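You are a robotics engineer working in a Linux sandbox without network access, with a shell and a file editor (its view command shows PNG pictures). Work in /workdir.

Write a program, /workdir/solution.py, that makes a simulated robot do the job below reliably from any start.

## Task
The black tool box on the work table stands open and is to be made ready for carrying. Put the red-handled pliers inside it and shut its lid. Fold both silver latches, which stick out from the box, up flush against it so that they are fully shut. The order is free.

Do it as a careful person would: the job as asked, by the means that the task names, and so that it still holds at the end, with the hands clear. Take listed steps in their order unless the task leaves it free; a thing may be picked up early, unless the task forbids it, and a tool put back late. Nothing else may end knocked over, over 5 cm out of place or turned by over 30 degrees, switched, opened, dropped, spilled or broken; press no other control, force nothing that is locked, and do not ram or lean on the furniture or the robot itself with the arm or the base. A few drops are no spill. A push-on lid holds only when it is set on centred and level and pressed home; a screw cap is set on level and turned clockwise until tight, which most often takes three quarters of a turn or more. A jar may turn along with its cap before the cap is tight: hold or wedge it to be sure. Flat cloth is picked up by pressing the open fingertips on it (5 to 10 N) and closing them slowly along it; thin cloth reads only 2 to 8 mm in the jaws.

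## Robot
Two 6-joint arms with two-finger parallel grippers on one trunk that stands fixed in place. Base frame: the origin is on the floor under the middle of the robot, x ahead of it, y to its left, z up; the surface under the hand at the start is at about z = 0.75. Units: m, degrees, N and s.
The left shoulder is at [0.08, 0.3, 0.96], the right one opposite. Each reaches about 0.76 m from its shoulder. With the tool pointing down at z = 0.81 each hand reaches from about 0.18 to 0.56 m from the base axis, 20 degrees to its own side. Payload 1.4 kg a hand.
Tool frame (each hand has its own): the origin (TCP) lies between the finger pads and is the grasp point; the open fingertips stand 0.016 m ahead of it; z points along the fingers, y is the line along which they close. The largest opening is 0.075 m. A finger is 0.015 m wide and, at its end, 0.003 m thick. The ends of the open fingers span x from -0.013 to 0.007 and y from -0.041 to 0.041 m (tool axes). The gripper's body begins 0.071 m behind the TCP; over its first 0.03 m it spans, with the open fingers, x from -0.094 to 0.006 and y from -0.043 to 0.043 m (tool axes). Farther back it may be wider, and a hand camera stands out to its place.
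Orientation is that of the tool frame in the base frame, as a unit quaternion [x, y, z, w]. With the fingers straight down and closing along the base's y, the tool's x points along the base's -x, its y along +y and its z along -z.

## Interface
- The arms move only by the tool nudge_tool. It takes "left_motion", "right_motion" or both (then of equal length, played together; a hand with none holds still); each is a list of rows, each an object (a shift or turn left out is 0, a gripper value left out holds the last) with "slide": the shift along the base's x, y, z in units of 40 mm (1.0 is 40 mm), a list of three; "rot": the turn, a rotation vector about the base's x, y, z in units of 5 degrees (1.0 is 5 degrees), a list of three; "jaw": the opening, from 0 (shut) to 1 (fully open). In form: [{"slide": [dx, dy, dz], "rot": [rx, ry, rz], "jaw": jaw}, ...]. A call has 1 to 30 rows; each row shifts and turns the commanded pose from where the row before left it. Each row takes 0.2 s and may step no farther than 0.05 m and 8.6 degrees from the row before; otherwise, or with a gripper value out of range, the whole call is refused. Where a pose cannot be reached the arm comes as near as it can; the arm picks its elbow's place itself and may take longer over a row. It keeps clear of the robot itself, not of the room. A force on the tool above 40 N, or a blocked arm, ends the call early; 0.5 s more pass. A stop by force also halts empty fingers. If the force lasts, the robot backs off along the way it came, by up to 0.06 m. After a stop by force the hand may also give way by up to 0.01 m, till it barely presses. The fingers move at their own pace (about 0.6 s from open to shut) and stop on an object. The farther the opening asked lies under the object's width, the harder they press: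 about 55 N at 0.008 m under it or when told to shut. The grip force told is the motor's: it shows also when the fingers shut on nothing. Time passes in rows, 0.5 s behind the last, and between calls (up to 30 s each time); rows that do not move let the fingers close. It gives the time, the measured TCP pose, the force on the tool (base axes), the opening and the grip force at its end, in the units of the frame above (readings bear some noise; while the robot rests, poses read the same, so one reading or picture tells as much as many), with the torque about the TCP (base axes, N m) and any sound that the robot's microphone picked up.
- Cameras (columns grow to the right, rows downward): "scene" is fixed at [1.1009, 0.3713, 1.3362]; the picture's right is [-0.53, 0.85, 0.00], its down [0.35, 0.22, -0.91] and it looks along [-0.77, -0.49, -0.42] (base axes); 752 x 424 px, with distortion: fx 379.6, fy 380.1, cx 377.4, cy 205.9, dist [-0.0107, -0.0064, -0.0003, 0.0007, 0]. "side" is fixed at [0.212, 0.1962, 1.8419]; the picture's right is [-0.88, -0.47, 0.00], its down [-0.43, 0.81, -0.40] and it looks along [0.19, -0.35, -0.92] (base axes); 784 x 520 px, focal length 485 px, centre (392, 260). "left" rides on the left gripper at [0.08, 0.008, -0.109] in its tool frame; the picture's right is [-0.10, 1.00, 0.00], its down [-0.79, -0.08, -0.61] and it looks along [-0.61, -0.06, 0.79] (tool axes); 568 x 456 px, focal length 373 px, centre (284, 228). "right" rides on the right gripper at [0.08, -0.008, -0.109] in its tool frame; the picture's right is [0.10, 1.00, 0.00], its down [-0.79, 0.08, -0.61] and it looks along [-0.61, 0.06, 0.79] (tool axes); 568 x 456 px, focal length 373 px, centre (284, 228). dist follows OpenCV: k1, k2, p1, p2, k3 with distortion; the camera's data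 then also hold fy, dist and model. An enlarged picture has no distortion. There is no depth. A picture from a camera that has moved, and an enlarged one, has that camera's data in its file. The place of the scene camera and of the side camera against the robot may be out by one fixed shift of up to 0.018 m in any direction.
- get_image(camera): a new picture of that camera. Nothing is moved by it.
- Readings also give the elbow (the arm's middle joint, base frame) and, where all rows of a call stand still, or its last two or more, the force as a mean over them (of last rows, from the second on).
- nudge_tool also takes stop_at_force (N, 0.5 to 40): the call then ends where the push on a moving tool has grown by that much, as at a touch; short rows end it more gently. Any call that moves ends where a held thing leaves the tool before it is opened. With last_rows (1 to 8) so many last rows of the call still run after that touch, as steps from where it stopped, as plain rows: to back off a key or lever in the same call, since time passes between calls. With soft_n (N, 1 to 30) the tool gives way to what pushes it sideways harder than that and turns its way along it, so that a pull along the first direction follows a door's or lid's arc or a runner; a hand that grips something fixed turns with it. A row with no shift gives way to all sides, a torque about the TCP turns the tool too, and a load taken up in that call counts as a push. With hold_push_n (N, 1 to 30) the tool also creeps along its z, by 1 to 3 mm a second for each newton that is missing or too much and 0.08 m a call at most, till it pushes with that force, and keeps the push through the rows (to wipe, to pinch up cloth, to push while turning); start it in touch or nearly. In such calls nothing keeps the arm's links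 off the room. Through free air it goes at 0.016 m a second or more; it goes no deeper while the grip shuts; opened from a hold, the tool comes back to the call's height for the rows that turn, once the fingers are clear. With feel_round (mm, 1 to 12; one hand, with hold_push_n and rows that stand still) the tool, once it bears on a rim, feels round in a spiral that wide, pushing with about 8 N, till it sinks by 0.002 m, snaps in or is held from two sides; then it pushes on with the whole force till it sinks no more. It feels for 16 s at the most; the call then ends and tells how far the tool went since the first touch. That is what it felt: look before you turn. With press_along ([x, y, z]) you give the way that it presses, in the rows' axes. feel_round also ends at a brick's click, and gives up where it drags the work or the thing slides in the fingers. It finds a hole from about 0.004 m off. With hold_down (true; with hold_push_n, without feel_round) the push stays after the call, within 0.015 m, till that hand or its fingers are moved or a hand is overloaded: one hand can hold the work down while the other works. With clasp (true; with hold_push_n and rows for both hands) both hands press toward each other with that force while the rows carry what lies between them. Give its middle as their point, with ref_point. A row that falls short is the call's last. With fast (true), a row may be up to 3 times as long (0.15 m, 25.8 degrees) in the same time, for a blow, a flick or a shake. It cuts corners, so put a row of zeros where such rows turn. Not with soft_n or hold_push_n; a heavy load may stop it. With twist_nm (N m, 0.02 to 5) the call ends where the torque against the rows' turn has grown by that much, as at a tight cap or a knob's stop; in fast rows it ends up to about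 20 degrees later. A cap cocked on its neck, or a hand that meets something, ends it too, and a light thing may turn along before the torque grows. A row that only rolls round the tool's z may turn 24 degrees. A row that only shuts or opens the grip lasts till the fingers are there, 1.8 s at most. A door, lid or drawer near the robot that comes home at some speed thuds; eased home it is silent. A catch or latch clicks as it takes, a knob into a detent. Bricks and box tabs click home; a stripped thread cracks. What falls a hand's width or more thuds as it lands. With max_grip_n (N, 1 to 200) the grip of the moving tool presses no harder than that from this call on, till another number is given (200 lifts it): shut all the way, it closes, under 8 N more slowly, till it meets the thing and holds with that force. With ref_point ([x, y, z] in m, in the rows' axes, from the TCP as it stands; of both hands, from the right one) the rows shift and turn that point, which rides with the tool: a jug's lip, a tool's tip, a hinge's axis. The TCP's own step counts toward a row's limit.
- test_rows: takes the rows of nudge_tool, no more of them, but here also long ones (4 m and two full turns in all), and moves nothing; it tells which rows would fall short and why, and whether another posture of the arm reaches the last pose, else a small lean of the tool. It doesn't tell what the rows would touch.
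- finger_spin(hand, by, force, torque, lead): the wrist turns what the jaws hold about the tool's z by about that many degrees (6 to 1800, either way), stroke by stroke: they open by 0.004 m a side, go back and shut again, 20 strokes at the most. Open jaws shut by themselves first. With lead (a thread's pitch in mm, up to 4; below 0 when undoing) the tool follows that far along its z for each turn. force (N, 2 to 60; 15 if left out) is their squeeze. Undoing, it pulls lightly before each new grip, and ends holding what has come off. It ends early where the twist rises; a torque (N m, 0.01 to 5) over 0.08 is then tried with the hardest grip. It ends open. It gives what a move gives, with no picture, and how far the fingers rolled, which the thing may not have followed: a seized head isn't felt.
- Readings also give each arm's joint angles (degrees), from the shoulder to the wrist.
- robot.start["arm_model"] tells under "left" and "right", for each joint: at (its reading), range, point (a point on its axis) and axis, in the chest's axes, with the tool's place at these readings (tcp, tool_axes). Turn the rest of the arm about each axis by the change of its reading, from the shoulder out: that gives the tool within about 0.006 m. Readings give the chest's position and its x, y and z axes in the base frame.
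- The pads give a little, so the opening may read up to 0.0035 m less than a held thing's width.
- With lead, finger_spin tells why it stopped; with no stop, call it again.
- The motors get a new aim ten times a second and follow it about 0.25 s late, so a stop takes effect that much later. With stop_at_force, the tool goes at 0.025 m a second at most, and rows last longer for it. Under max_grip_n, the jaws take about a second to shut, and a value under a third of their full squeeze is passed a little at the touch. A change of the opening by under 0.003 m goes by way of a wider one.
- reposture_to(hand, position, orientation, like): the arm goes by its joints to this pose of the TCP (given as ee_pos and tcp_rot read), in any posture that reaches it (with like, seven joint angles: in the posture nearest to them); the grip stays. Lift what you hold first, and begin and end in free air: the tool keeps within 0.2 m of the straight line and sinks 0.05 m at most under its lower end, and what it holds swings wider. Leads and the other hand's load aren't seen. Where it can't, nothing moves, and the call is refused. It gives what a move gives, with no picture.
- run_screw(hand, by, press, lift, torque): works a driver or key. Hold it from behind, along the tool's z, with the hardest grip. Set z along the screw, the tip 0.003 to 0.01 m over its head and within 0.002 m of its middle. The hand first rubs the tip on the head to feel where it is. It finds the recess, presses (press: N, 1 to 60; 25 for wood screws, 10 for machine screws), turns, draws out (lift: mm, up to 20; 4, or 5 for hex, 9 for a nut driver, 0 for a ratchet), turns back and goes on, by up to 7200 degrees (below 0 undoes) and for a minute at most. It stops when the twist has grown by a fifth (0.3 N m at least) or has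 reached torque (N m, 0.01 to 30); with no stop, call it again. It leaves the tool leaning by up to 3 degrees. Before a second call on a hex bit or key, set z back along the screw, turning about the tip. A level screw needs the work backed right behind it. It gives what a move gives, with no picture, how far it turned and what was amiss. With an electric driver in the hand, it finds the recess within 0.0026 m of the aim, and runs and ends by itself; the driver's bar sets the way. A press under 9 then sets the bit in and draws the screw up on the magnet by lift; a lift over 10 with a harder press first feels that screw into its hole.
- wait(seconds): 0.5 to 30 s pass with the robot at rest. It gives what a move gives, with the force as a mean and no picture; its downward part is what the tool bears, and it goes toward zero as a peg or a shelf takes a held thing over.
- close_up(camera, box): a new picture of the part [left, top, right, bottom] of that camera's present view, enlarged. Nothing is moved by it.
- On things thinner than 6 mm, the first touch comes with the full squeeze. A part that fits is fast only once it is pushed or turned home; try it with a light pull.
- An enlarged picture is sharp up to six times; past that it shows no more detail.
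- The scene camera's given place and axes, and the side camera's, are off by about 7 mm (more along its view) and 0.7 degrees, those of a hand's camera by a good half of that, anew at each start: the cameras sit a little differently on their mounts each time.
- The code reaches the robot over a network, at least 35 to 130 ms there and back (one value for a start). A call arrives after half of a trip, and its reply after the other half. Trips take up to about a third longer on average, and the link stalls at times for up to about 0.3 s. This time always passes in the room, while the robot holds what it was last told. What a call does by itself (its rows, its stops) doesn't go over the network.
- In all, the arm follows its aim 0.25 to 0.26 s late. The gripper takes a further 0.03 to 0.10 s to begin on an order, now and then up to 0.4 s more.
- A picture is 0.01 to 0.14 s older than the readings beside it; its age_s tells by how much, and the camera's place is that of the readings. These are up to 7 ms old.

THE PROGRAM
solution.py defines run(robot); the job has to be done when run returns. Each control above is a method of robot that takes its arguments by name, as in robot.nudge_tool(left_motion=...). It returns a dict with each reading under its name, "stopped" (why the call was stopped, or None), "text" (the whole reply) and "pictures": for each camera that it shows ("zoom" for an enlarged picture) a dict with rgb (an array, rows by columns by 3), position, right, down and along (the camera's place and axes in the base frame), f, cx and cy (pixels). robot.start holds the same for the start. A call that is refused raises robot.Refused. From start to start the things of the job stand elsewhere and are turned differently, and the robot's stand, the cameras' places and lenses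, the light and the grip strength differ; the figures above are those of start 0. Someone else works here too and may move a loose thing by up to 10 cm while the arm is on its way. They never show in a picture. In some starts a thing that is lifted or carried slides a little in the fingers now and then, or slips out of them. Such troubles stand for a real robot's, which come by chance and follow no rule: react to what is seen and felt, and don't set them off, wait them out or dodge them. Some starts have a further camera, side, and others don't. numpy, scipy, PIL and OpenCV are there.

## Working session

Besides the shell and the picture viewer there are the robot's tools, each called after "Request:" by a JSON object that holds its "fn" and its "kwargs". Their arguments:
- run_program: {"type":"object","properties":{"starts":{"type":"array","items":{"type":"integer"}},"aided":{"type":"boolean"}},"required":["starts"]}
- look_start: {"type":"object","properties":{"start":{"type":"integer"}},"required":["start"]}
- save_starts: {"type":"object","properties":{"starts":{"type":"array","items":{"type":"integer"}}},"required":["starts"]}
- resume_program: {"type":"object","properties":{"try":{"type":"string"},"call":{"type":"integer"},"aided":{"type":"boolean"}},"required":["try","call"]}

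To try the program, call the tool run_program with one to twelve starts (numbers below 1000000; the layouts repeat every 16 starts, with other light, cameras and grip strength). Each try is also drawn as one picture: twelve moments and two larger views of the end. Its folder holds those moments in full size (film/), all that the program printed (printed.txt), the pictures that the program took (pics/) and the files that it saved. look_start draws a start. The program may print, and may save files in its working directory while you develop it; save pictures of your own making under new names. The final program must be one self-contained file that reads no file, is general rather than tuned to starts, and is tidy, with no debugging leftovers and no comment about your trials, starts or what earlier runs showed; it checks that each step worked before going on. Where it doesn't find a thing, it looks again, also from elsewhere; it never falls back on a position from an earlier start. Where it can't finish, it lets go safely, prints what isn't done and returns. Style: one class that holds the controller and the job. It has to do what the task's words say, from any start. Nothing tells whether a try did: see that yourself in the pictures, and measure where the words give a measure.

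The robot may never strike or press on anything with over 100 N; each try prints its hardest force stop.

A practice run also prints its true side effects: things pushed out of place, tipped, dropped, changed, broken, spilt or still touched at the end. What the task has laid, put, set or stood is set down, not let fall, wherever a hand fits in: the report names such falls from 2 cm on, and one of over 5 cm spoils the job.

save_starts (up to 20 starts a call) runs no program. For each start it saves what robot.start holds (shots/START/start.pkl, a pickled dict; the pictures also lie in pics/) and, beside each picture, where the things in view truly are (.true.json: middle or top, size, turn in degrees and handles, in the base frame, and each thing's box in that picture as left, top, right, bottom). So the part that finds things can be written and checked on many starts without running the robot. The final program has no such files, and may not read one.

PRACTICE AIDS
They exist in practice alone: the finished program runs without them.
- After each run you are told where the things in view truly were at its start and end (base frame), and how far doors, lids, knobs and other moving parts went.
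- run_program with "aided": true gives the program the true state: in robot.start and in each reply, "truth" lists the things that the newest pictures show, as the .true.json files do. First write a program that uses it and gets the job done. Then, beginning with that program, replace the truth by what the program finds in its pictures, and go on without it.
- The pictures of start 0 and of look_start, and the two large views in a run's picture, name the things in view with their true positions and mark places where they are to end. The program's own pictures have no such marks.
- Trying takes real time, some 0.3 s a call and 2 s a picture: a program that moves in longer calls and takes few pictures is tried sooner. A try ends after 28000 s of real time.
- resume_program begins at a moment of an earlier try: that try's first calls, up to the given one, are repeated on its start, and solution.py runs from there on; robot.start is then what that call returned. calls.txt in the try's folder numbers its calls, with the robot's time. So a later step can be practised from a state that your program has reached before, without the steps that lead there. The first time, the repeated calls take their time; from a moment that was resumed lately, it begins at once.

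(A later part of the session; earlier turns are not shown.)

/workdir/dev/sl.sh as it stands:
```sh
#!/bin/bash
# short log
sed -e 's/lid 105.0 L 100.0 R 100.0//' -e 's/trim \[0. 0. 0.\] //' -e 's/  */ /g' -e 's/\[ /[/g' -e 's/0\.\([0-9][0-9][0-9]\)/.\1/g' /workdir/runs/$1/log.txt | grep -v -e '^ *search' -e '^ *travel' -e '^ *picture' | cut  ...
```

```bash
cd /workdir; ls; wc -l main.py; cat mk.sh; dev/sl.sh 019_start210 200 | head -120
```

```text
dev
dump.py
gm.py
main.py
mk.sh
mont.py
pics
runs
shots
solution.py
start0
v
1461 main.py
#!/bin/bash
# mk.sh [True|False|expr]  -> dev solution
cd /workdir; (cat main.py; sed "s/@NOSIDE@/${1:-False}/" dev/log.py) > solution.py; python -m pyflakes main.py 2>/dev/null; python -c "import ast;ast.parse(open('solution.py').read())"
l t1.4 n4 tip [0.34 .297 .195] err [-1. -0. -4.] [-0.1 0.8 -0.1] F [3.8, 0.1, -0.9] T [-0.03, 0.0, -0.02] w .075 | box [.621, .069, 0.82] pl [.334, -.149, .758] -129.0 tilt 1
 l t3.8 n9 tip [.286 .457 .235] err [-1. -2. -0.] [-0.2 0.3 -0.4] F [1.8, 1.3, 0.9] T [-0.01, 0.02, -0.03] w .075 | box [.621, .069, 0.82] pl [.334, -.149, .758] -129.0 tilt 1
r t5.2 n4 tip [.344 -.298 .199] err [2. 0. -2.] [-0. -0. 0.1] F [3.3, 0.5, 0.8] T [0.02, -0.02, 0.03] w .075 | box [.621, .069, 0.82] pl [.334, -.149, .758] -129.0 tilt 1
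 r t7.5 n9 tip [.289 -.458 .235] err [2. 1. -1.] [0.5 0.4 1.1] F [0.4, -0.6, 0.2] T [0.05, 0.02, 0.04] w .075 | box [.621, .069, 0.82] pl [.334, -.149, .758] -129.0 tilt 1
find_box []
 observe side True q 0.91 n [1352. 1461. 56. 60.] ang [0. 105. 97. 96.3] box [.614 .063 .765] [0.9 -0.2 -44.9] 
 observe scene False q 0.89 n [1375. 1380. 75. 57.] ang [0. 105. 99.5 97.6] box [.616 .072 .772] [1.7 -0.2 -44.9] 
stow_pliers []
 find_pliers []
 spot side score 0.85 shown 1.00 at [.339 -.146 .771] -129.2 spread 0 raised .000
 inspect_pliers ['right']
 r t19.0 n15 tip [-.058 -.428 .174] err [1. -2. -0.] [-0.4 -0. -0.2] F [2.1, -2.2, -0.6] T [-0.1, -0.02, 0.01] w .075 | box [.621, .069, 0.82] pl [.334, -.149, .758] -129.0 tilt 1
 observe right False None box [.616 .072 .772] [1.7 -0.2 -44.9] [-0. -0. -0. -0. -0. -0.]
 spot right score 0.86 shown 1.00 at [.368 -.152 .771] -131.3 spread 2 raised .000
 pick_up []
 sight_box ['right']
 r t53.8 n21 tip [.075 -0.27 .242] err [-4. -1. -3.] [0.1 0.9 0.1] F [-1.7, -1.7, -0.8] T [0.05, 0.1, -0.01] w .075 | box [.621, .069, 0.82] pl [.334, -.149, .758] -129.0 tilt 1
 observe right False q 0.70 n [1245. 1023. 2. 12.] ang [0. 105. 100. 93.8] box [.598 .075 .761] [2.1 -0. -45.4] [0. 2.1 1.1 6. -1.2 -1.3]
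 inspect_pliers ['right']
 r t57.7 n9 tip [-.017 -.377 .155] err [2. 0. 5.] [0.8 -0.8 0.3] F [-1.7, -1.8, 1.3] T [0.03, -0.06, 0.09] w .075 | box [.621, .069, 0.82] pl [.334, -.149, .758] -129.0 tilt 1
 observe right False q 0.72 n [806. 0. 41. 133.] ang [0. 105. 100. 99.2] box [.596 .074 .762] [2. 0.1 -45.3] [-0.9 2.2 1. 6. -2. -1.5]
 spot right score 0.94 shown 0.83 at [.315 -.141 0.76 ] -129.9 spread 0 raised .000
 r t63.0 n12 tip [-.009 -.466 .179] err [-2. -1. -1.] [-0.5 -0.5 0.9] F [-3.1, 1.6, -1.0] T [-0.04, -0.03, 0.07] w .075 | box [.621, .069, 0.82] pl [.334, -.149, .758] -129.0 tilt 1
 observe right False None box [.596 .074 .762] [2. 0.1 -45.3] [-0.9 2.2 1. 6. -2. -1.5]
 spot right score 0.87 shown 1.00 at [.313 -.149 0.76 ] -130.7 spread 0 raised .000
 seize ['right']
 r t71.7 n24 tip [-.038 -.354 .136] err [1. -2. -1.] [-0.4 0.5 -0.5] F [3.3, 0.9, 1.3] T [-0.02, 0.08, -0.09] w .075 | box [.621, .069, 0.82] pl [.334, -.149, .758] -129.0 tilt 1
 r t72.9 n3 tip [-.038 -.352 .101] err [3. 0. 5.] [0.2 -0.2 -0.4] F [-0.2, -1.3, 2.2] T [-0.03, 0.07, -0.01] w .075 | box [.621, .069, 0.82] pl [.334, -.149, .758] -129.0 tilt 1
 sink ['right']
 r t73.6 n1 tip [-.036 -.351 .093] err [3. -0. 4.] [0.1 -0.2 -0.3] F [-0.9, -0.6, 2.1] T [-0.01, 0.09, -0.08] w .075 | box [.621, .069, 0.82] pl [.334, -.149, .758] -129.0 tilt 1
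 r t74.4 n1 tip [-.037 -.352 .083] err [2. -0. 5.] [0.1 -0.2 -0.3] F [-0.2, -0.8, 1.9] T [-0.05, 0.04, 0.0] w .075 | box [.621, .069, 0.82] pl [.334, -.149, .758] -129.0 tilt 1
 r t75.2 n1 tip [-.037 -.353 .072] err [3. -0. 4.] [0.1 -0.2 -0.3] F [0.6, -0.8, 1.3] T [-0.07, 0.03, 0.01] w .075 | box [.621, .069, 0.82] pl [.334, -.149, .758] -129.0 tilt 1
 r t76.0 n1 tip [-.038 -.355 0.06 ] err [2. -0. 4.] [0. -0.2 -0.3] F [1.6, 0.9, 1.9] T [-0.07, 0.05, -0.05] w .075 | box [.621, .069, 0.82] pl [.334, -.155, .758] -127.0 tilt 1
 spot right score 0.92 shown 0.86 at [.311 -.146 0.76 ] -126.7 spread 1 raised .000
 settle ['right']
 r t78.0 n2 tip [-.044 -.356 .057] err [3. -0. 4.] [0.1 -0.5 -0.6] trim [-4. 1. -3.] F [0.4, -0.3, 0.4] T [-0.06, 0.04, -0.06] w .075 | box [.621, .069, 0.82] pl [.336, -.233, .758] -90.0 tilt 1
 sink ['right']
 r t78.8 n1 tip [-.045 -.357 .046] err [2. -1. 5.] [0.1 -0.5 -0.6] trim [-4. 1. -3.] F [-0.1, -1.6, 2.1] T [-0.09, 0.07, -0.03] w .075 | box [.621, .069, 0.82] pl [.336, -.233, .758] -90.0 tilt 1
 r t79.6 n1 tip [-.045 -.357 .032] err [3. -0. 4.] [0.1 -0.5 -0.5] trim [-4. 1. -3.] F [0.1, -0.7, 2.3] T [-0.01, 0.06, -0.11] w .075 | box [.621, .069, 0.82] pl [.336, -.233, .758] -90.0 tilt 1
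 r t80.4 n1 tip [-.045 -.358 .019] err [2. 0. 4.] [0.1 -0.6 -0.4] trim [-4. 1. -3.] F [-1.9, -0.8, 4.4] T [-0.1, 0.08, -0.05] w .075 | box [.621, .069, 0.82] pl [.336, -.233, .758] -90.0 tilt 1
 touch_down ['right']
 r t81.1 n1 tip [-.045 -.357 .016] err [3. 1. 5.] [0.2 -0.8 -0.4] trim [-4. 1. -3.] F [0.2, 0.2, 2.2] T [0.0, 0.02, -0.05] w .075 | box [.621, .069, 0.82] pl [.336, -.233, .758] -90.0 tilt 1
 r t81.9 n1 tip [-.044 -.356 .012] err [4. 1. 5.] [0.3 -0.7 -0.3] trim [-4. 1. -3.] F [-0.1, 0.3, 2.2] T [-0.02, 0.06, -0.06] w .075 | box [.621, .069, 0.82] pl [.336, -.233, .758] -90.0 tilt 1
 r t82.7 n1 tip [-.043 -.355 .008] err [5. 1. 5.] [0.3 -1. -0.3] trim [-4. 1. -3.] F [0.8, 0.5, 2.0] T [-0.05, -0.05, -0.06] w .075 | box [.621, .069, 0.82] pl [.336, -.233, .758] -90.0 tilt 1
 r t83.5 n1 tip [-.043 -.355 .005] err [5. 1. 6.] [0.3 -1.1 -0.3] trim [-4. 1. -3.] F [-1.4, -1.1, 7.7] T [0.0, 0.39, 0.06] w .0749 | box [.621, .069, 0.82] pl [.337, -.233, .758] -90.0 tilt 1
 r t84.2 n1 tip [-.044 -.355 .005] err [5. 1. 10.] [0.4 -1.1 -0.3] trim [-4. 1. -3.] F [-2.6, -1.8, 11.6] T [-0.05, 0.51, 0.07] w .0749 | box [.621, .069, 0.82] pl [.337, -.233, .758] -90.0 tilt 1
 r t85.0 n1 tip [-.044 -.355 .003] err [5. 1. 12.] [0.4 -1.1 -0.3] trim [-4. 1. -3.] F [-6.0, -3.6, 18.5] T [-0.22, 0.72, 0.13] w .0749 | box [.621, .069, 0.82] pl [.337, -.233, .758] -90.0 tilt 1
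 r t85.8 n1 tip [-.044 -.355 .003] err [4. 1. 16.] [0.5 -1.1 -0.1] trim [-4. 1. -3.] F [-7.3, -5.1, 24.5] T [-0.42, 0.89, 0.12] w .0749 | box [.621, .069, 0.82] pl [.337, -.233, .758] -90.0 tilt 1
 r t86.6 n1 tip [-.044 -.355 .001] err [4. 1. 19.] [0.5 -1.1 -0.1] trim [-4. 1. -3.] F [-9.3, -7.4, 30.6] T [-0.54, 0.96, 0.14] w .0749 | box [.621, .069, 0.82] pl [.337, -.233, .758] -90.0 tilt 1
 r t87.4 n1 tip [-.044 -.356 -.001] err [3. 1. 20.] [0.4 -0.8 -0.2] trim [-4. 1. -3.] F [-10.4, -7.6, 35.7] T [-0.8, 0.99, 0.04] w .0749 | box [.621, .069, 0.82] pl [.337, -.233, .758] -90.0 tilt 1
 r t88.3 n1 tip [-.043 -.356 .005] err [4. -0. 30.] [0.4 -0.8 -0.3] F [-3.0, -1.9, 10.6] T [-0.27, 0.08, -0.06] w .0749 stopped in row 1 (right hand): the force on the tool passed its limit at 41 N (t
 !! right hand: stopped in row 1 (right hand): the force on the tool passed its limit at 41 N (the readings are from after the stop); the commanded pose is now the measured one
 !! right hand: stopped in row 1 (right hand): the force on the tool passed its limit at 41 N (the readings are from after the stop); the commanded pose is now the measured one
 !! right hand: stopped in row 1 (right hand): the force on the tool passed its limit at 41 N (the readings are from after the stop); the commanded pose is now the measured one
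 !! right hand: stopped in row 1 (right hand): the force on the tool passed its limit at 41 N (the readings are from after the stop); the commanded pose is now the measured one
draw_back []
 back_off ['left']
 back_off ['right']
 r t89.7 n4 tip [-.045 -0.36 .034] err [-4. -2. -12.] [-0.4 0.9 0.2] F [2.3, 0.0, -4.3] T [0.0, -0.05, 0.03] w .075 | box [.621, .069, 0.82] pl [.336, -.234, .758] -87.0 tilt 1
 r t91.0 n4 tip [-.047 -.363 .063] err [-3. -1. -12.] [-0.4 0.9 -0.1] F [0.1, -0.5, -3.5] T [-0.02, -0.01, -0.02] w .075 | box [.621, .069, 0.82] pl [.336, -.234, .758] -87.0 tilt 1
 r t92.4 n4 tip [-.049 -.366 .091] err [-4. -2. -12.] [-0.3 0.6 0.1] F [-0.4, -0.3, -2.8] T [0.01, -0.06, 0.02] w .075 | box [.621, .069, 0.82] pl [.336, -.234, .758] -87.0 tilt 1
 r t93.8 n4 tip [-0.05 -0.37 0.12] err [-3. -2. -12.] [-0.2 0.5 -0.1] F [0.6, 0.8, -2.5] T [0.01, -0.04, -0.02] w .075 | box [.621, .069, 0.82] pl [.336, -.234, .758] -87.0 tilt 1
 r t97.4 n15 tip [.159 -.584 .249] err [-0. 3. -6.] [0.3 0. 0.9] F [-2.5, 2.3, -2.9] T [-0.03, -0.06, 0.08] w .075 | box [.621, .069, 0.82] pl [.336, -.234, .758] -87.0 tilt 1
find_box []
 angle lid 105.0 [395, 266, 109, -22, -104, -174, -205, -210, -216, -216, -205, -193, -155, -95, -171, -197, -219, -64, 57, 169, 110, 131, 143, 200, 164, 102, 65, 187, 236, 402, 224, 122, 182, 362, 56
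 observe side False q 0.91 n [1352. 1461. 56. 60.] ang [0. 105. 97.3 96.2] box [.596 .074 .762] [1.9 0.2 -45.2] 
 observe scene False q 0.89 n [1380. 1380. 75. 57.] ang [0. 105. 100. 97.7] box [.596 .074 .762] [2. 0.2 -45.3] 
stow_pliers []
 find_pliers []
 inspect_pliers ['right']
 r t105.0 n9 tip [-.002 -.395 .187] err [-3. -3. -7.] [-0.2 -0.4 -0.1] F [-4.9, -0.4, -1.6] T [-0.04, -0.07, 0.02] w .075 | box [.621, .069, 0.82] pl [.336, -.234, .758] -87.0 tilt 1
 observe right False None box [.596 .074 .762] [2. 0.2 -45.3] [-0.9 2.2 0.9 6.2 -2. -1.5]
 spot right score 0.97 shown 0.97 at [0.31 -.221 0.76 ] -88.5 spread 0 raised .000
 pick_up []
 sight_box ['right']
 r t115.0 n24 tip [.106 -.426 .314] err [-1. 1. -7.] [0.1 0.4 0.2] F [1.9, 1.5, 2.3] T [0.04, 0.01, -0.02] w .075 | box [.621, .069, 0.82] pl [.336, -.234, .758] -87.0 tilt 1
 observe right False q 0.76 n [1256. 1178. 30. 40.] ang [0. 105. 100. 100.] box [.594 .072 .763] [1.9 0.2 -45.2] [-0.4 1.8 1.3 7. -2.5 -2. ]
 inspect_pliers ['right']
 r t118.4 n6 tip [.067 -.443 .173] err [-0. -1. -3.] [0.2 -0.4 -0.4] F [-2.1, 0.4, 0.4] T [0.0, -0.02, 0.03] w .075 | box [.621, .069, 0.82] pl [.336, -.234, .758] -87.0 tilt 1
 observe right False None box [.594 .072 .763] [1.9 0.2 -45.2] [-0.4 1.8 1.3 7. -2.5 -2. ]
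 spot right score 0.90 shown 1.00 at [.305 -0.22 .761] -88.2 spread 0 raised .000
 seize ['right']
 r t123.5 n6 tip [.002 -.406 .131] err [-1. 0. -6.] [-0.5 -0.4 0.3] F [-3.8, 0.8, -2.0] T [-0.09, -0.09, 0.02] w .075 | box [.621, .069, 0.82] pl [.336, -.234, .758] -87.0 tilt 1
 r t124.7 n3 tip [.004 -.407 .094] err [1. -0. -3.] [-0.4 -0.5 -0. ] F [-0.5, 0.9, 1.4] T [-0.06, 0.05, -0.04] w .075 | box [.621, .069, 0.82] pl [.336, -.234, .758] -87.0 tilt 1
 sink ['right']
 r t125.7 n2 tip [.006 -.408 .078] err [1. -1. -4.] [-0.5 -0.4 -0.2] F [-1.5, 0.3, 1.3] T [-0.01, 0.05, -0.02] w .075 | box [.621, .069, 0.82] pl [.336, -.234, .758] -87.0 tilt 1
 r t126.4 n1 tip [.004 -.409 .066] err [-0. -1. -4.] [-0.4 -0.3 -0.2] F [-0.5, 0.4, 2.0] T [-0.08, 0.03, -0.03] w .075 | box [.621, .069, 0.82] pl [.336, -.234, .758] -87.0 tilt 1
 r t127.2 n1 tip [.006 -.408 .054] err [2. -1. -4.] [-0.5 -0.4 -0.2] F [0.6, 1.4, 2.9] T [-0.05, 0.03, -0.01] w .075 | box [.621, .069, 0.82] pl [.336, -.234, .758] -87.0 tilt 1
 spot right score 0.88 shown 0.88 at [.301 -.218 .761] -88.2 spread 0 raised .000
 settle ['right']
 r t129.3 n2 tip [-.003 -.417 .053] err [-1. -2. -9.] [-0.5 0.4 -0.2] trim [-5. 1. 3.] F [3.6, 0.3, -0.3] T [-0.03, 0.04, 0.03] w .075 | box [.621, .069, 0.82] pl [.336, -.234, .758] -87.0 tilt 1
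 r t130.1 n1 tip [-.003 -.416 .055] err [-5. -2. -11.] [-0.5 0.6 -0.2] trim [0. 2. 7.] F [-0.6, -0.7, -1.2] T [-0.07, -0.04, 0.02] w .075 | box [.621, .069, 0.82] pl [.336, -.234, .758] -87.0 tilt 1
 r t130.9 n1 tip [.002 -.411 .059] err [-2. -2. -9.] [-0.5 -0.1 -0.3] trim [4. 2. 10.] F [-4.0, -0.1, -0.5] T [-0.03, -0.05, 0.01] w .075 | box [.621, .069, 0.82] pl [.336, -.234, .758] -87.0 tilt 1
 r t131.6 n1 tip [.002 -.411 .059] err [-1. -2. -8.] [-0.5 -0.1 -0.2] trim [3. 2. 9.] F [1.3, -0.7, 0.3] T [-0.06, 0.03, -0.01] w .075 | box [.621, .069, 0.82] pl [.336, -.234, .758] -87.0 tilt 1
 sink ['right']
 r t132.4 n1 tip [.005 -.408 0.05 ] err [2. -2. -4.] [-0.3 -0.6 -0.2] trim [3. 2. 9.] F [-0.8, -0.7, 1.5] T [-0.04, 0.03, 0.01] w .075 | box [.621, .069, 0.82] pl [.336, -.234, .758] -87.0 tilt 1
 r t133.2 n1 tip [.004 -.409 .036] err [2. -2. -5.] [-0.4 -0.4 -0.4] trim [3. 2. 9.] F [-0.5, -0.4, 2.2] T [-0.04, 0.07, -0.03] w .075 | box [.621, .069, 0.82] pl [.336, -.234, .758] -87.0 tilt 1
 r t133.9 n1 tip [.004 -.408 .029] err [3. -1. 0.] [0. -0.8 -0.1] trim [3. 2. 9.] F [-2.0, -0.2, 7.2] T [-0.22, -0.1, -0.1] w .0749 | box [.621, .069, 0.82] pl [.336, -.234, .758] -87.0 tilt 1
 touch_down ['right']
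 r t134.7 n1 tip [.003 -.407 .027] err [3. 1. 3.] [0.2 -1. 0. ] trim [3. 2. 9.] F [-4.0, -0.2, 10.5] T [-0.29, -0.27, -0.13] w .0747 | box [.621, .069, 0.82] pl [.336, -.234, .758] -87.0 tilt 1
 r t135.5 n1 tip [.003 -.405 .026] err [3. 2. 6.] [0.5 -1.2 0.2] trim [3. 2. 9.] F [-6.9, -1.0, 12.3] T [-0.35, -0.48, -0.21] w .0746 | box [.621, .069, 0.82] pl [.336, -.234, .758] -87.0 tilt 1
 r t136.3 n1 tip [.003 -.404 .024] err [4. 3. 8.] [1. -1.4 0.5] trim [3. 2. 9.] F [-7.7, -0.2, 15.6] T [-0.45, -0.52, -0.23] w .0744 | box [.621, .069, 0.82] pl [.336, -.234, .758] -87.0 tilt 1
 r t137.1 n1 tip [.002 -.402 .022] err [5. 5. 10.] [1.6 -1.6 0.8] trim [3. 2. 9.] F [-7.5, -0.7, 17.3] T [-0.42, -0.63, -0.28] w .0744 | box [.621, .069, 0.82] pl [.336, -.234, .758] -87.0 tilt 1
 r t137.8 n1 tip [.002 -.402 .021] err [5. 5. 13.] [1.6 -1.6 0.8] trim [3. 2. 9.] F [-9.9, -1.3, 20.5] T [-0.44, -0.84, -0.45] w .0741 | box [.621, .069, 0.82] pl [.336, -.234, .758] -87.0 tilt 1
 r t138.6 n1 tip [.002 -.402 0.02 ] err [5. 5. 16.] [1.6 -1.8 0.8] trim [3. 2. 9.] F [-11.9, -1.8, 24.5] T [-0.55, -1.03, -0.55] w .0739 | box [.621, .069, 0.82] pl [.336, -.234, .758] -87.0 tilt 1
 r t139.5 n1 tip [.002 -.402 .018] err [4. 5. 18.] [1.5 -1.6 0.9] trim [3. 2. 9.] F [-13.9, -2.1, 27.9] T [-0.66, -1.28, -0.59] w .0738 | box [.621, .069, 0.82] pl [.336, -.234, .758] -87.0 tilt 1
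 r t140.3 n1 tip [.001 -.403 .016] err [3. 4. 20.] [1.6 -1.2 0.9] trim [3. 2. 9.] F [-13.6, -2.3, 30.4] T [-0.78, -1.35, -0.65] w .0738 | box [.621, .069, 0.82] pl [.336, -.234, .758] -87.0 tilt 1
 r t141.1 n1 tip [.001 -.403 .015] err [3. 5. 23.] [1.6 -1.4 0.9] trim [3. 2. 9.] F [-15.8, -3.5, 35.9] T [-0.81, -1.45, -0.78] w .0734 | box [.621, .069, 0.82] pl [.336, -.234, .758] -87.0 tilt 1
 r t141.9 n1 tip [-.003 -.406 0.02 ] err [-2. 5. 32.] [1.8 -0.1 0.9] F [-1.5, 0.1, 5.6] T [-0.38, 0.04, -0.14] w .075 stopped in row 1 (right hand): the force on the tool passed its limit at 40 N (the
 !! right hand: stopped in row 1 (right hand): the force on the tool passed its limit at 40 N (the readings are from after the stop); the commanded pose is now the measured one
 !! right hand: stopped in row 1 (right hand): the force on the tool passed its limit at 40 N (the readings are from after the stop); the commanded pose is now the measured one
 !! right hand: stopped in row 1 (right hand): the force on the tool passed its limit at 40 N (the readings are from after the stop); the commanded pose is now the measured one
 !! right hand: stopped in row 1 (right hand): the force on the tool passed its limit at 40 N (the readings are from after the stop); the commanded pose is now the measured one
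draw_back []
 back_off ['left']
 back_off ['right']
 r t143.3 n4 tip [-.003 -.406 .051] err [0. -1. -9.] [0. -0.3 -0.2] F [2.7, 1.4, -3.2] T [0.03, -0.04, -0.05] w .075 | box [.621, .069, 0.82] pl [.336, -.234, .758] -87.0 tilt 1
 r t144.8 n4 tip [-.002 -.404 .082] err [1. -0. -9.] [-0. -0. -0.] F [-0.9, 2.2, -4.6] T [0.05, -0.02, -0.05] w .075 | box [.621, .069, 0.82] pl [.336, -.234, .758] -87.0 tilt 1
 r t146.2 n4 tip [.014 -.416 .106] err [3. 2. -10.] [0. -0.3 0.3] F [-2.2, 2.1, -2.9] T [0.01, -0.01, -0.01] w .075 | box [.621, .069, 0.82] pl [.336, -.234, .758] -87.0 tilt 1
 r t147.6 n4 tip [.015 -.413 .137] err [2. 1. -9.] [0. -0.3 -0. ] F [-1.8, 0.0, -3.5] T [0.06, -0.08, 0.0] w .075 | box [.621, .069, 0.82] pl [.336, -.234, .758] -87.0 tilt 1
```

```bash
cd /workdir; sed -n 1,420p main.py
```

```text
"""Puts the pliers into the tool box, eases its lid shut and folds up both latches.

The box is found by fitting a model of its edges to the pictures. Every fit also tells how far
that camera and its arm are out, so the hands are aimed by where they truly are. Each step picks
the best of many tool paths by reach and clearance, and is checked before the next one begins.
Units are metres and degrees; joint angles and the estimator's state are in radians.
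"""
from typing import NamedTuple

import cv2
import numpy as np
from numpy.linalg import inv, norm
from scipy.ndimage import map_coordinates
from scipy.optimize import minimize
from scipy.spatial.transform import Rotation

X, Y, Z = range(3)
SIDES = ("left", "right")

# The box. Its frame lies in the middle of its floor: x toward the hinge, y along it, z up.
DEPTH, LENGTH, WALL = 0.1025, 0.2, 0.003  # half depth, half length, wall
BOTTOM, RIM, LID_TOP = -0.004, 0.1185, 0.1745
HINGE = (0.108, 0.0, 0.1195)
LATCH_PIVOTS = ((-0.1085, 0.11, 0.091), (-0.1085, -0.11, 0.091))
LATCH_PLATE = ((-0.0115, -0.021, -0.002), (-0.0085, 0.021, 0.052))  # from its pivot, when shut
BODY, LID, LEFT_LATCH, RIGHT_LATCH = range(4)
PART_NAMES = ("body", "lid", "left latch", "right latch")
WIDE_OPEN = (0.0, 105.0, 100.0, 100.0)
HANDOVER = 60.0  # a lid that is out of reach is drawn to this angle by one hand, for the other to take
# The fingertips' track (x, z): down in front of a latch, in under it, up, home, and away again.
LATCH_TRACK = ((-0.2, 0.16), (-0.19, 0.05), (-0.14, 0.05), (-0.142, 0.11), (-0.137, 0.126), (-0.117, 0.123), (-0.18, 0.16))

# The pliers. Their frame lies in the pivot, x toward the jaws; the lines (x, y) are those of the left half.
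HANDLE = ((-0.125, 0.0205), (-0.105, 0.021), (-0.087, 0.021), (-0.067, 0.019), (-0.047, 0.0168), (-0.036, 0.015))
STEEL = ((-0.026, 0.0125), (-0.01, 0.007), (0.0, 0.0), (0.016, -0.006), (0.036, -0.004))
PLIERS_BALANCE = -0.052  # where they are carried
PLIERS_MIDDLE = 0.009  # above what they lie on
DANGLING = ((0, 0, -0.045), (0, 0, -0.085))  # from the tool, should they swing down in the fingers
HELD = 0.046  # the jaws' opening across both handles
PITCHES = (-30, -15, 0, 15, 30)  # of the tool along the pliers

# The robot.
TABLE = 0.75
CLUTTER = 0.09  # the hands travel higher than this above the table
OBSTACLE = (0.05, 0.12, CLUTTER / 2)  # the half size given to a thing that a hand has met there
BUMP = 12.0  # newtons; more than the joints' friction shows on the way down
OPEN, PINCH = 0.075, 0.038  # openings of the jaws
UPPER_ARM, FOREARM, FOREARM_CRANK, WRIST = 0.264, 0.2522, 0.2402, 0.074
TOOL_LENGTH, TOOL_CRANK = 0.1663, 0.044
TRUNK = (((-0.06, -0.44, 0.8), (0.17, 0.44, 0.87)), ((-0.05, -0.04, 0.87), (0.04, 0.04, 1.6)))
DOWN = np.diag([-1.0, 1.0, -1.0, 1.0])
FINGERTIP = np.array([(1, 0, 0, 0.003), (0, 1, 0, 0), (0, 0, 1, -0.016), (0, 0, 0, 1)])  # the tool, from its tips
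# Balls (x, y, z, radius) in the tool's frame; a finger's y counts from its pad outward.
FINGER_BALLS = np.array([
    (-0.005, 0.001, 0.010, 0.007), (-0.007, 0.003, -0.004, 0.011), (-0.005, 0.006, -0.022, 0.012),
    (-0.025, 0.005, -0.022, 0.011), (-0.008, 0.012, -0.044, 0.016), (-0.035, 0.012, -0.044, 0.016),
    (-0.060, 0.012, -0.050, 0.014), (-0.082, 0.012, -0.060, 0.013), (-0.008, 0.017, -0.065, 0.016),
    (-0.045, 0.017, -0.065, 0.016)])
HAND_BALLS = np.array(
    [(x, y, -0.075, 0.017) for x in (-0.008, -0.044, -0.08) for y in (-0.034, -0.011, 0.011, 0.034)]
    + [(-0.044, 0, z, 0.033) for z in (-0.1, -0.135, -0.17)] + [(-0.08, 0, -0.095, 0.02)]
    + [(x, 0, -0.12, 0.012) for x in (0.0, 0.025, 0.05)] + [(0.086, 0, -0.117, 0.025)])


def other(side):
    return "left" if side == "right" else "right"


def turn(axis, degrees):
    """Turns about a frame's own axis, as 4 x 4 matrices."""
    angle = np.radians(degrees)
    pose = np.zeros(np.shape(angle) + (4, 4)) + np.eye(4)
    i, j = (axis + 1) % 3, (axis + 2) % 3
    pose[..., i, i] = pose[..., j, j] = np.cos(angle)
    pose[..., j, i], pose[..., i, j] = np.sin(angle), -np.sin(angle)
    return pose


def shift(x=0.0, y=0.0, z=0.0):
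    """Shifts, as 4 x 4 matrices."""
    offset = np.stack(np.broadcast_arrays(x, y, z), -1)
    pose = np.zeros(offset.shape[:-1] + (4, 4)) + np.eye(4)
    pose[..., :3, 3] = offset
    return pose


def to_pose(vector):
    """The pose for a shift and a rotation vector."""
    vector = np.asarray(vector, float)
    pose = shift(vector[..., 0], vector[..., 1], vector[..., 2])
    pose[..., :3, :3] = Rotation.from_rotvec(vector[..., 3:]).as_matrix()
    return pose


def to_vector(pose):
    """The shift and the rotation vector of a pose."""
    return np.r_[pose[:3, 3], Rotation.from_matrix(pose[:3, :3]).as_rotvec()]


def place(pose, points):
    """Points (n, 3) of a frame in the frame that holds it."""
    return np.asarray(points) @ np.swapaxes(pose[..., :3, :3], -1, -2) + pose[..., None, :3, 3]


def grid(*values):
    """All combinations of the values, each as a column."""
    return [axis.reshape(-1, 1) for axis in np.meshgrid(*(np.asarray(v, float) for v in values))]


def distances(points, frame, half):
    """From points to a cuboid; below zero inside it."""
    beyond = abs((points - frame[:3, 3]) @ frame[:3, :3]) - half
    return norm(np.maximum(beyond, 0), axis=-1) + np.minimum(beyond.max(-1), 0)


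def leaning(heading, tilt, lean=0.0):
    """The tool with its fingers down, tilted forward by tilt and sideways by lean."""
    return turn(Z, heading) @ turn(X, lean) @ turn(Y, -np.asarray(tilt)) @ DOWN


def best_of(plans):
    """The plan with the highest merit, or None."""
    return max(filter(None, plans), key=lambda plan: plan[0], default=None)


class Pliers(NamedTuple):
    """Where the pliers are and how far they are spread; how well they matched, and how much of them showed."""

    pose: np.ndarray
    spread: float = 0.0
    score: float = 0.0
    shown: float = 0.0

    def points(self, half=HANDLE + STEEL):
        """Points (x, y) of the left half and their twins on the right, in the frame that holds the pliers."""
        left = np.c_[half, np.zeros(len(half))] @ turn(Z, self.spread / 2)[:3, :3]
        return place(self.pose, np.vstack([left, left * (1, -1, 1)]))

    def width(self, along):
        """Across both halves, at that place along them."""
        x, y = np.transpose(HANDLE + STEEL)
        return 2 * (np.interp(along, x, abs(y)) + abs(along) * np.tan(np.radians(self.spread / 2))) + 0.012

    def moved(self, change):
        return self._replace(pose=change @ self.pose)

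    @property
    def middle(self):
        return place(self.pose, [(PLIERS_BALANCE, 0, 0)])[0]

    @property
    def likely(self):
        return self.score > 0.56 and self.shown > 0.2

    @property
    def sure(self):
        return self.score > 0.68 and self.shown > 0.85


class ToolBoxPacker:
    """The controller and the job. A step that cannot go on raises RuntimeError."""

    ROWS = {"box": 0, "left arm": 1, "right arm": 2, "left": 3, "right": 4, "scene": 5, "side": 6}

    def __init__(self, robot):
        self.robot = robot
        self.reading = start = robot.start
        self.rng = np.random.default_rng(0)
        self.fixed_cameras = [name for name in ("side", "scene") if name in start["pictures"]]
        self.shoulder, self.joint_sign, self.joint_range = {}, {}, {}
        for side in SIDES:
            model = start["arm_model"][side]
            points, axes = np.array(model["point"]) + start["chest position"], np.array(model["axis"])
            self.shoulder[side] = np.r_[points[0, :2], points[1, 2]]
            self.joint_sign[side] = np.sign([axes[0, Z], 1, 1, 1, -axes[5, X], -axes[6, Z]])
            self.joint_range[side] = np.sort([self.joints_from(side, end) for end in np.transpose(model["range"])], 0)
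        self.aim = {side: self.read_pose(side) for side in SIDES}
        self.trim = {side: np.zeros(3) for side in SIDES}
        self.jaw = {side: OPEN for side in SIDES}
        self.load = {side: None for side in SIDES}  # the pliers, in the frame of the tool that holds them
        self.pliers = None  # where they were last known to lie
        self.obstacles = []  # the frames of things met beside them; x points into each
        self.way_up = None  # the path on which they were lifted
        self.drawn = {}  # for a hand that holds the lid, the path on which it has drawn it
        self.ease = {}  # each hand's merit in setting them down, by PITCHES
        self.lenses = {side: dict(start["pictures"][side]) for side in SIDES}
        self.lens_mounts = {side: inv(self.aim[side]) @ self.given_pose(self.lenses[side]) for side in SIDES}

        # The estimator: the box's pose, each arm's joint errors and each camera's mounting error.
        self.state = np.zeros((len(self.ROWS), 6))
        self.state[0, Z] = TABLE + 0.01
        arm = np.radians([1.0, 1.0, 1.5, 2.0, 2.0, 4.0])
        hand_camera = np.r_[0.002, 0.002, 0.003, np.radians([0.4] * 3)]
        fixed_camera = np.r_[0.01, 0.01, 0.013, np.radians([0.6] * 3)]
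        box = np.r_[1.0, 1.0, 0.015, np.radians([2.0, 2.0, 180.0])]
        self.covariance = np.diag(np.r_[box, arm, arm, hand_camera, hand_camera, fixed_camera, fixed_camera] ** 2)
        self.last_look = {side: self.read_joints(side) for side in SIDES}
        self.box_found = False
        self.angles = np.array(WIDE_OPEN)
        self.build_box_model()

    # ------------------------------------------------------------------ kinematics

    def joints_from(self, side, degrees):
        """Heading, shoulder, elbow, wrist pitch, wrist swing and roll from the seven readings."""
        return np.radians(np.delete(degrees, 2) - [0, 0, 0, 0, 90, 0]) * self.joint_sign[side]

    def read_joints(self, side):
        return self.joints_from(side, self.reading[side + "_joint angles"])

    def read_pose(self, side):
        pose = shift(*self.reading[side + "_ee_pos"])
        pose[:3, :3] = Rotation.from_quat(self.reading[side + "_tcp_rot"]).as_matrix()
        return pose

    def joint_errors(self, side):
        return self.state[self.ROWS[side + " arm"]]

    def joints(self, side):
        """The joints' true angles."""
        return self.inverse(side, self.read_pose(side))[0] + self.joint_errors(side)

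    def tool(self, side):
        """The tool's true pose."""
        return self.forward(side, self.joints(side))

    def links(self, side, joints):
        """The frames of the upper arm, the forearm, the wrist and the tool; z runs along each."""
        q = np.moveaxis(np.degrees(joints), -1, 0)
        crank = np.degrees(FOREARM_CRANK)
        upper = shift(*self.shoulder[side]) @ turn(Z, q[0]) @ shift(x=0.02) @ turn(Y, q[1])
        fore = upper @ shift(z=UPPER_ARM) @ turn(Y, q[2] - crank)
        wrist = fore @ shift(z=FOREARM) @ turn(Y, q[3] + crank)
        tool = wrist @ shift(z=WRIST) @ turn(X, q[4]) @ turn(Z, q[5]) @ shift(TOOL_CRANK, 0, TOOL_LENGTH)
        return upper, fore, wrist, tool

    def forward(self, side, joints):
        return self.links(side, joints)[-1]

    def inverse(self, side, pose):
        """The joint angles for tool poses, and the degrees left to the nearest joint limit."""
        x, z = pose[..., :3, X], pose[..., :3, Z]
        centre = pose[..., :3, 3] - TOOL_LENGTH * z - TOOL_CRANK * x - self.shoulder[side]
        heading = np.arctan2(centre[..., Y], centre[..., X])
        cos, sin = np.cos(heading), np.sin(heading)
        swing = np.arcsin(np.clip(z[..., X] * sin - z[..., Y] * cos, -1, 1))
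        pitch = (np.arctan2(z[..., X] * cos + z[..., Y] * sin, z[..., Z]) + 0.6) % (2 * np.pi) - 0.6
        out = np.hypot(centre[..., X], centre[..., Y]) - 0.02 - WRIST * np.sin(pitch)
        up = centre[..., Z] - WRIST * np.cos(pitch)
        bend = np.arccos(np.clip((out**2 + up**2 - UPPER_ARM**2 - FOREARM**2) / (2 * UPPER_ARM * FOREARM), -1, 1))
        shoulder = np.arctan2(out, up) - np.arctan2(FOREARM * np.sin(bend), UPPER_ARM + FOREARM * np.cos(bend))
        elbow = bend + FOREARM_CRANK
        unrolled = np.stack([np.cos(pitch) * cos, np.cos(pitch) * sin, -np.sin(pitch)], -1)
        roll = np.arctan2((x * np.cross(z, unrolled)).sum(-1), (x * unrolled).sum(-1))
        joints = np.stack([heading, shoulder, elbow, pitch - shoulder - elbow, swing, roll], -1)
        return joints, self.joint_room(side, joints)

    def joint_room(self, side, joints):
        """Degrees to the nearest limit, by the true and by the read angles; a straight elbow is one."""
        low, high = self.joint_range[side]
        errors = self.joint_errors(side)
        room = np.minimum(joints - low - np.maximum(errors, 0), high - joints + np.minimum(errors, 0)).min(-1)
        return np.degrees(np.minimum(room, joints[..., 2] - FOREARM_CRANK - np.radians(14)))

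    # ------------------------------------------------------------------ the box and the room

    def build_box_model(self):
        """Sets up the box's solids and points along its edges, each in the frame of the shut box."""
        solids, edges = [], []
        for part, closed, rim in ((BODY, BOTTOM, RIM), (LID, LID_TOP, RIM + 0.001)):
            inner = closed + (-BOTTOM if part == BODY else -WALL)
            name = PART_NAMES[part]
            solids.append((part, "floor" if part == BODY else name, (-DEPTH, -LENGTH, closed), (DEPTH, LENGTH, inner)))
            for s in (-1, 1):
                solids.append((part, name, (s * DEPTH, -LENGTH, closed), (s * (DEPTH - WALL), LENGTH, rim)))
                solids.append((part, "lid side" if part == LID else name,
                               (-DEPTH, s * LENGTH, closed), (DEPTH, s * (LENGTH - WALL), rim)))
            for inset, far in ((0.0, closed), (WALL, inner)):
                corners = np.array([(-1, -1), (-1, 1), (1, 1), (1, -1)]) * (DEPTH - inset, LENGTH - inset)
                for a, b in zip(corners, np.roll(corners, 1, 0)):
                    edges += [(part, (*a, rim), (*b, rim)), (part, (*a, far), (*b, far)), (part, (*a, rim), (*a, far))]
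        solids.append((LID, "handle", (-0.008, -0.075, LID_TOP + 0.022), (0.008, 0.075, LID_TOP + 0.038)))
        for part, pivot in zip((LEFT_LATCH, RIGHT_LATCH), LATCH_PIVOTS):
            low, high = np.add(LATCH_PLATE, pivot)
            solids.append((part, PART_NAMES[part], low, high))
            x = (low[X] + high[X]) / 2
            corners = [(x, low[Y], low[Z]), (x, low[Y], high[Z]), (x, high[Y], high[Z]), (x, high[Y], low[Z])]
            edges += [(part, a, b) for a, b in zip(corners, corners[1:])]
        self.solid_part, self.solid_name, low, high = (np.array(column) for column in zip(*solids))
        self.solid_frame, self.solid_half = shift(*((low + high) / 2).T), abs(high - low) / 2
        starts, steps, parts, numbers = [], [], [], []
        for number, (part, a, b) in enumerate(edges):
            count = int(norm(np.subtract(b, a)) / (0.014 if part <= LID else 0.006))
            starts.append(np.linspace(a, b, 2 * count + 1)[1::2])
            steps += [np.subtract(b, a) / count] * count
            parts += [part] * count
            numbers += [number] * count
        self.edge_point, self.edge_step = np.vstack(starts), np.array(steps)
        self.edge_part, self.edge_number = np.array(parts), np.array(numbers)

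    @staticmethod
    def part_pose(part, angle):
        """Where the lid or a latch stands in the box's frame when it is open by that angle."""
        pivot = np.array(HINGE if part == LID else LATCH_PIVOTS[part - LEFT_LATCH])
        return shift(*pivot) @ turn(Y, angle if part == LID else -np.asarray(angle)) @ shift(*-pivot)

    def part_poses(self, angles):
        return np.array([np.eye(4)] + [self.part_pose(part, angles[part]) for part in range(LID, RIGHT_LATCH + 1)])

    def edges(self, angles):
        """The points on the box's edges and the step from each to the next, in the box's frame."""
        poses = self.part_poses(angles)[self.edge_part]
        points = np.einsum("nij,nj->ni", poses[:, :3, :3], self.edge_point) + poses[:, :3, 3]
        return points, np.einsum("nij,nj->ni", poses[:, :3, :3], self.edge_step)

    @staticmethod
    def box_from(vector):
        x, y, z, roll, pitch, yaw = np.moveaxis(vector, -1, 0)
        return shift(x, y, z) @ turn(Z, np.degrees(yaw)) @ turn(Y, np.degrees(pitch)) @ turn(X, np.degrees(roll))

    @property
    def box(self):
        return self.box_from(self.state[0])

    @property
    def table(self):
        """The table's height: that of the box's lower end."""
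        if not self.box_found:
            return TABLE
        return place(self.box, [(0, -LENGTH, BOTTOM), (0, LENGTH, BOTTOM)])[:, Z].min()

    def solids(self, angles=None, box=None, floor=0.0):
        """The frames, half sizes and names of all that is in the way, with the table raised by floor."""
        low, high = np.transpose(TRUNK + (((-2, -2, 0), (2, 2, self.table + floor)),), (1, 0, 2))
        frames, halves, names = shift(*((low + high) / 2).T), (high - low) / 2, np.array(["trunk", "trunk", "table"])
        for frame in self.obstacles:
            frames, halves, names = np.vstack([frames, [frame]]), np.vstack([halves, OBSTACLE]), np.r_[names, ["obstacle"]]
        if box is None and not self.box_found:
            return frames, halves, names
        parts = self.part_poses(self.angles if angles is None else angles)[self.solid_part]
        placed = (self.box if box is None else box) @ parts @ self.solid_frame
        return np.vstack([frames, placed]), np.vstack([halves, self.solid_half]), np.r_[names, self.solid_name]

    def balls(self, side, joints, jaw):
        """Balls that cover an arm: those of the fingers, the hand, the forearm and the upper arm."""
        upper, fore, wrist, tool = self.links(side, joints)
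        finger = FINGER_BALLS + (0, jaw / 2, 0, 0)
        groups = (
            (tool, np.vstack([finger, finger * (1, -1, 1, 1)])),
            (tool, HAND_BALLS),
            (wrist, np.array([(0, 0, 0, 0.044), (-0.04, 0, WRIST, 0.04), (-0.068, 0, WRIST, 0.04)])),
            (fore, np.array([(-0.055 * (1 - s), 0, s * FOREARM, 0.038) for s in (0.2, 0.4, 0.6, 0.8)])),
            (upper, np.array([(0, 0, s * UPPER_ARM, 0.045) for s in (-0.15, 0, 0.2, 0.4, 0.6, 0.8, 1)])))
        return [(place(frame, balls[:, :3]), balls[:, 3]) for frame, balls in groups]

    def arm_balls(self, side):
        centres, radii = zip(*self.balls(side, self.joints(side), self.reading[side + "_grip_width"]))
        return np.vstack(centres), np.concatenate(radii)

    def clearance(self, side, joints, jaw, solids, touch=(), load=None):
        """The least distance of the arm from the solids, from itself and from the other arm.

        The fingers and the pliers in them (load) may touch the solids named in touch.
        """
        frames, halves, names = solids
        fingers, hand, wrist, fore, upper = self.balls(side, joints, jaw)
        soft = [fingers]
        if load is not None:
            tool = self.forward(side, joints)
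            points = np.concatenate([place(tool, load.points()), tool[..., None, :3, 3] + DANGLING], -2)
            soft.append((points, np.full(points.shape[-2], 0.014)))
        other_arm = self.arm_balls(other(side))
        least = np.full(joints.shape[:-1], np.inf)
        for groups, skipped in ((soft, touch), ([hand, wrist, fore], ())):
            centres = np.concatenate([group[0] for group in groups], -2)
            radii = np.concatenate([group[1] for group in groups])
            for frame, half, name in zip(frames, halves, names):
                if name not in skipped:
                    least = np.minimum(least, (distances(centres, frame, half) - radii).min(-1))
        pairs = [(group, upper) for group in (*soft, hand)] + [(group, other_arm) for group in (*soft, hand, wrist, fore)]
        for (a, radii_a), (b, radii_b) in pairs:
            squares = (a**2).sum(-1)[..., None] + (b**2).sum(-1)[..., None, :] - 2 * a @ np.swapaxes(b, -1, -2)
            least = np.minimum(least, (np.sqrt(np.maximum(squares, 0)) - radii_a[:, None] - radii_b).min((-1, -2)))
        return least

    # ------------------------------------------------------------------ moving

    def move(self, side, poses, jaws=None, pace=0.03, **options):
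        """Takes the tool through true poses in straight lines, pace metres a row at most."""
        poses = np.reshape(poses, (-1, 4, 4))
        jaws = np.broadcast_to(self.jaw[side] if jaws is None else jaws, len(poses))
        goals = shift(*self.trim[side]) @ self.forward(side, self.inverse(side, poses)[0] - self.joint_errors(side))
        rows = []
        for goal, jaw in zip(goals, jaws):
            slide = goal[:3, 3] - self.aim[side][:3, 3]
            rotation = np.degrees(to_vector(goal @ inv(self.aim[side]))[3:])
            count = int(max(norm(slide) / pace, norm(rotation) / min(7.0, 400 * pace))) + 1
            rows += [{"slide": (slide / count / 0.04).tolist(), "rot": (rotation / count / 5).tolist(),
                      "jaw": float(np.clip(jaw / OPEN, 0, 1))}] * count
            self.aim[side], self.jaw[side] = goal, jaw
        for first in range(0, len(rows), 30):
            self.play(side, rows[first:first + 30], **options)

    def play(self, side, rows, **options):
        """Sends one call. If it ends early, the commanded pose starts anew from where the tool is."""
        try:
            self.reading = self.robot.nudge_tool(**{side + "_motion": rows}, **options)
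            trouble = self.reading["stopped"] or ("out of reach" in self.reading["text"] and "a pose is out of reach")
        except self.robot.Refused as refusal:
            trouble = f"a move was refused ({refusal})"
        if trouble:
            self.aim[side], self.trim[side] = self.read_pose(side), np.zeros(3)
            raise RuntimeError(f"{side} hand: {trouble}")

    def grip(self, side, opening, force=200):
        """Opens or shuts the fingers and returns the width that they reach."""
        self.jaw[side] = opening
        self.play(side, [{"jaw": float(opening / OPEN)}] * 4, max_grip_n=force)
        return self.reading[side + "_grip_width"]
```

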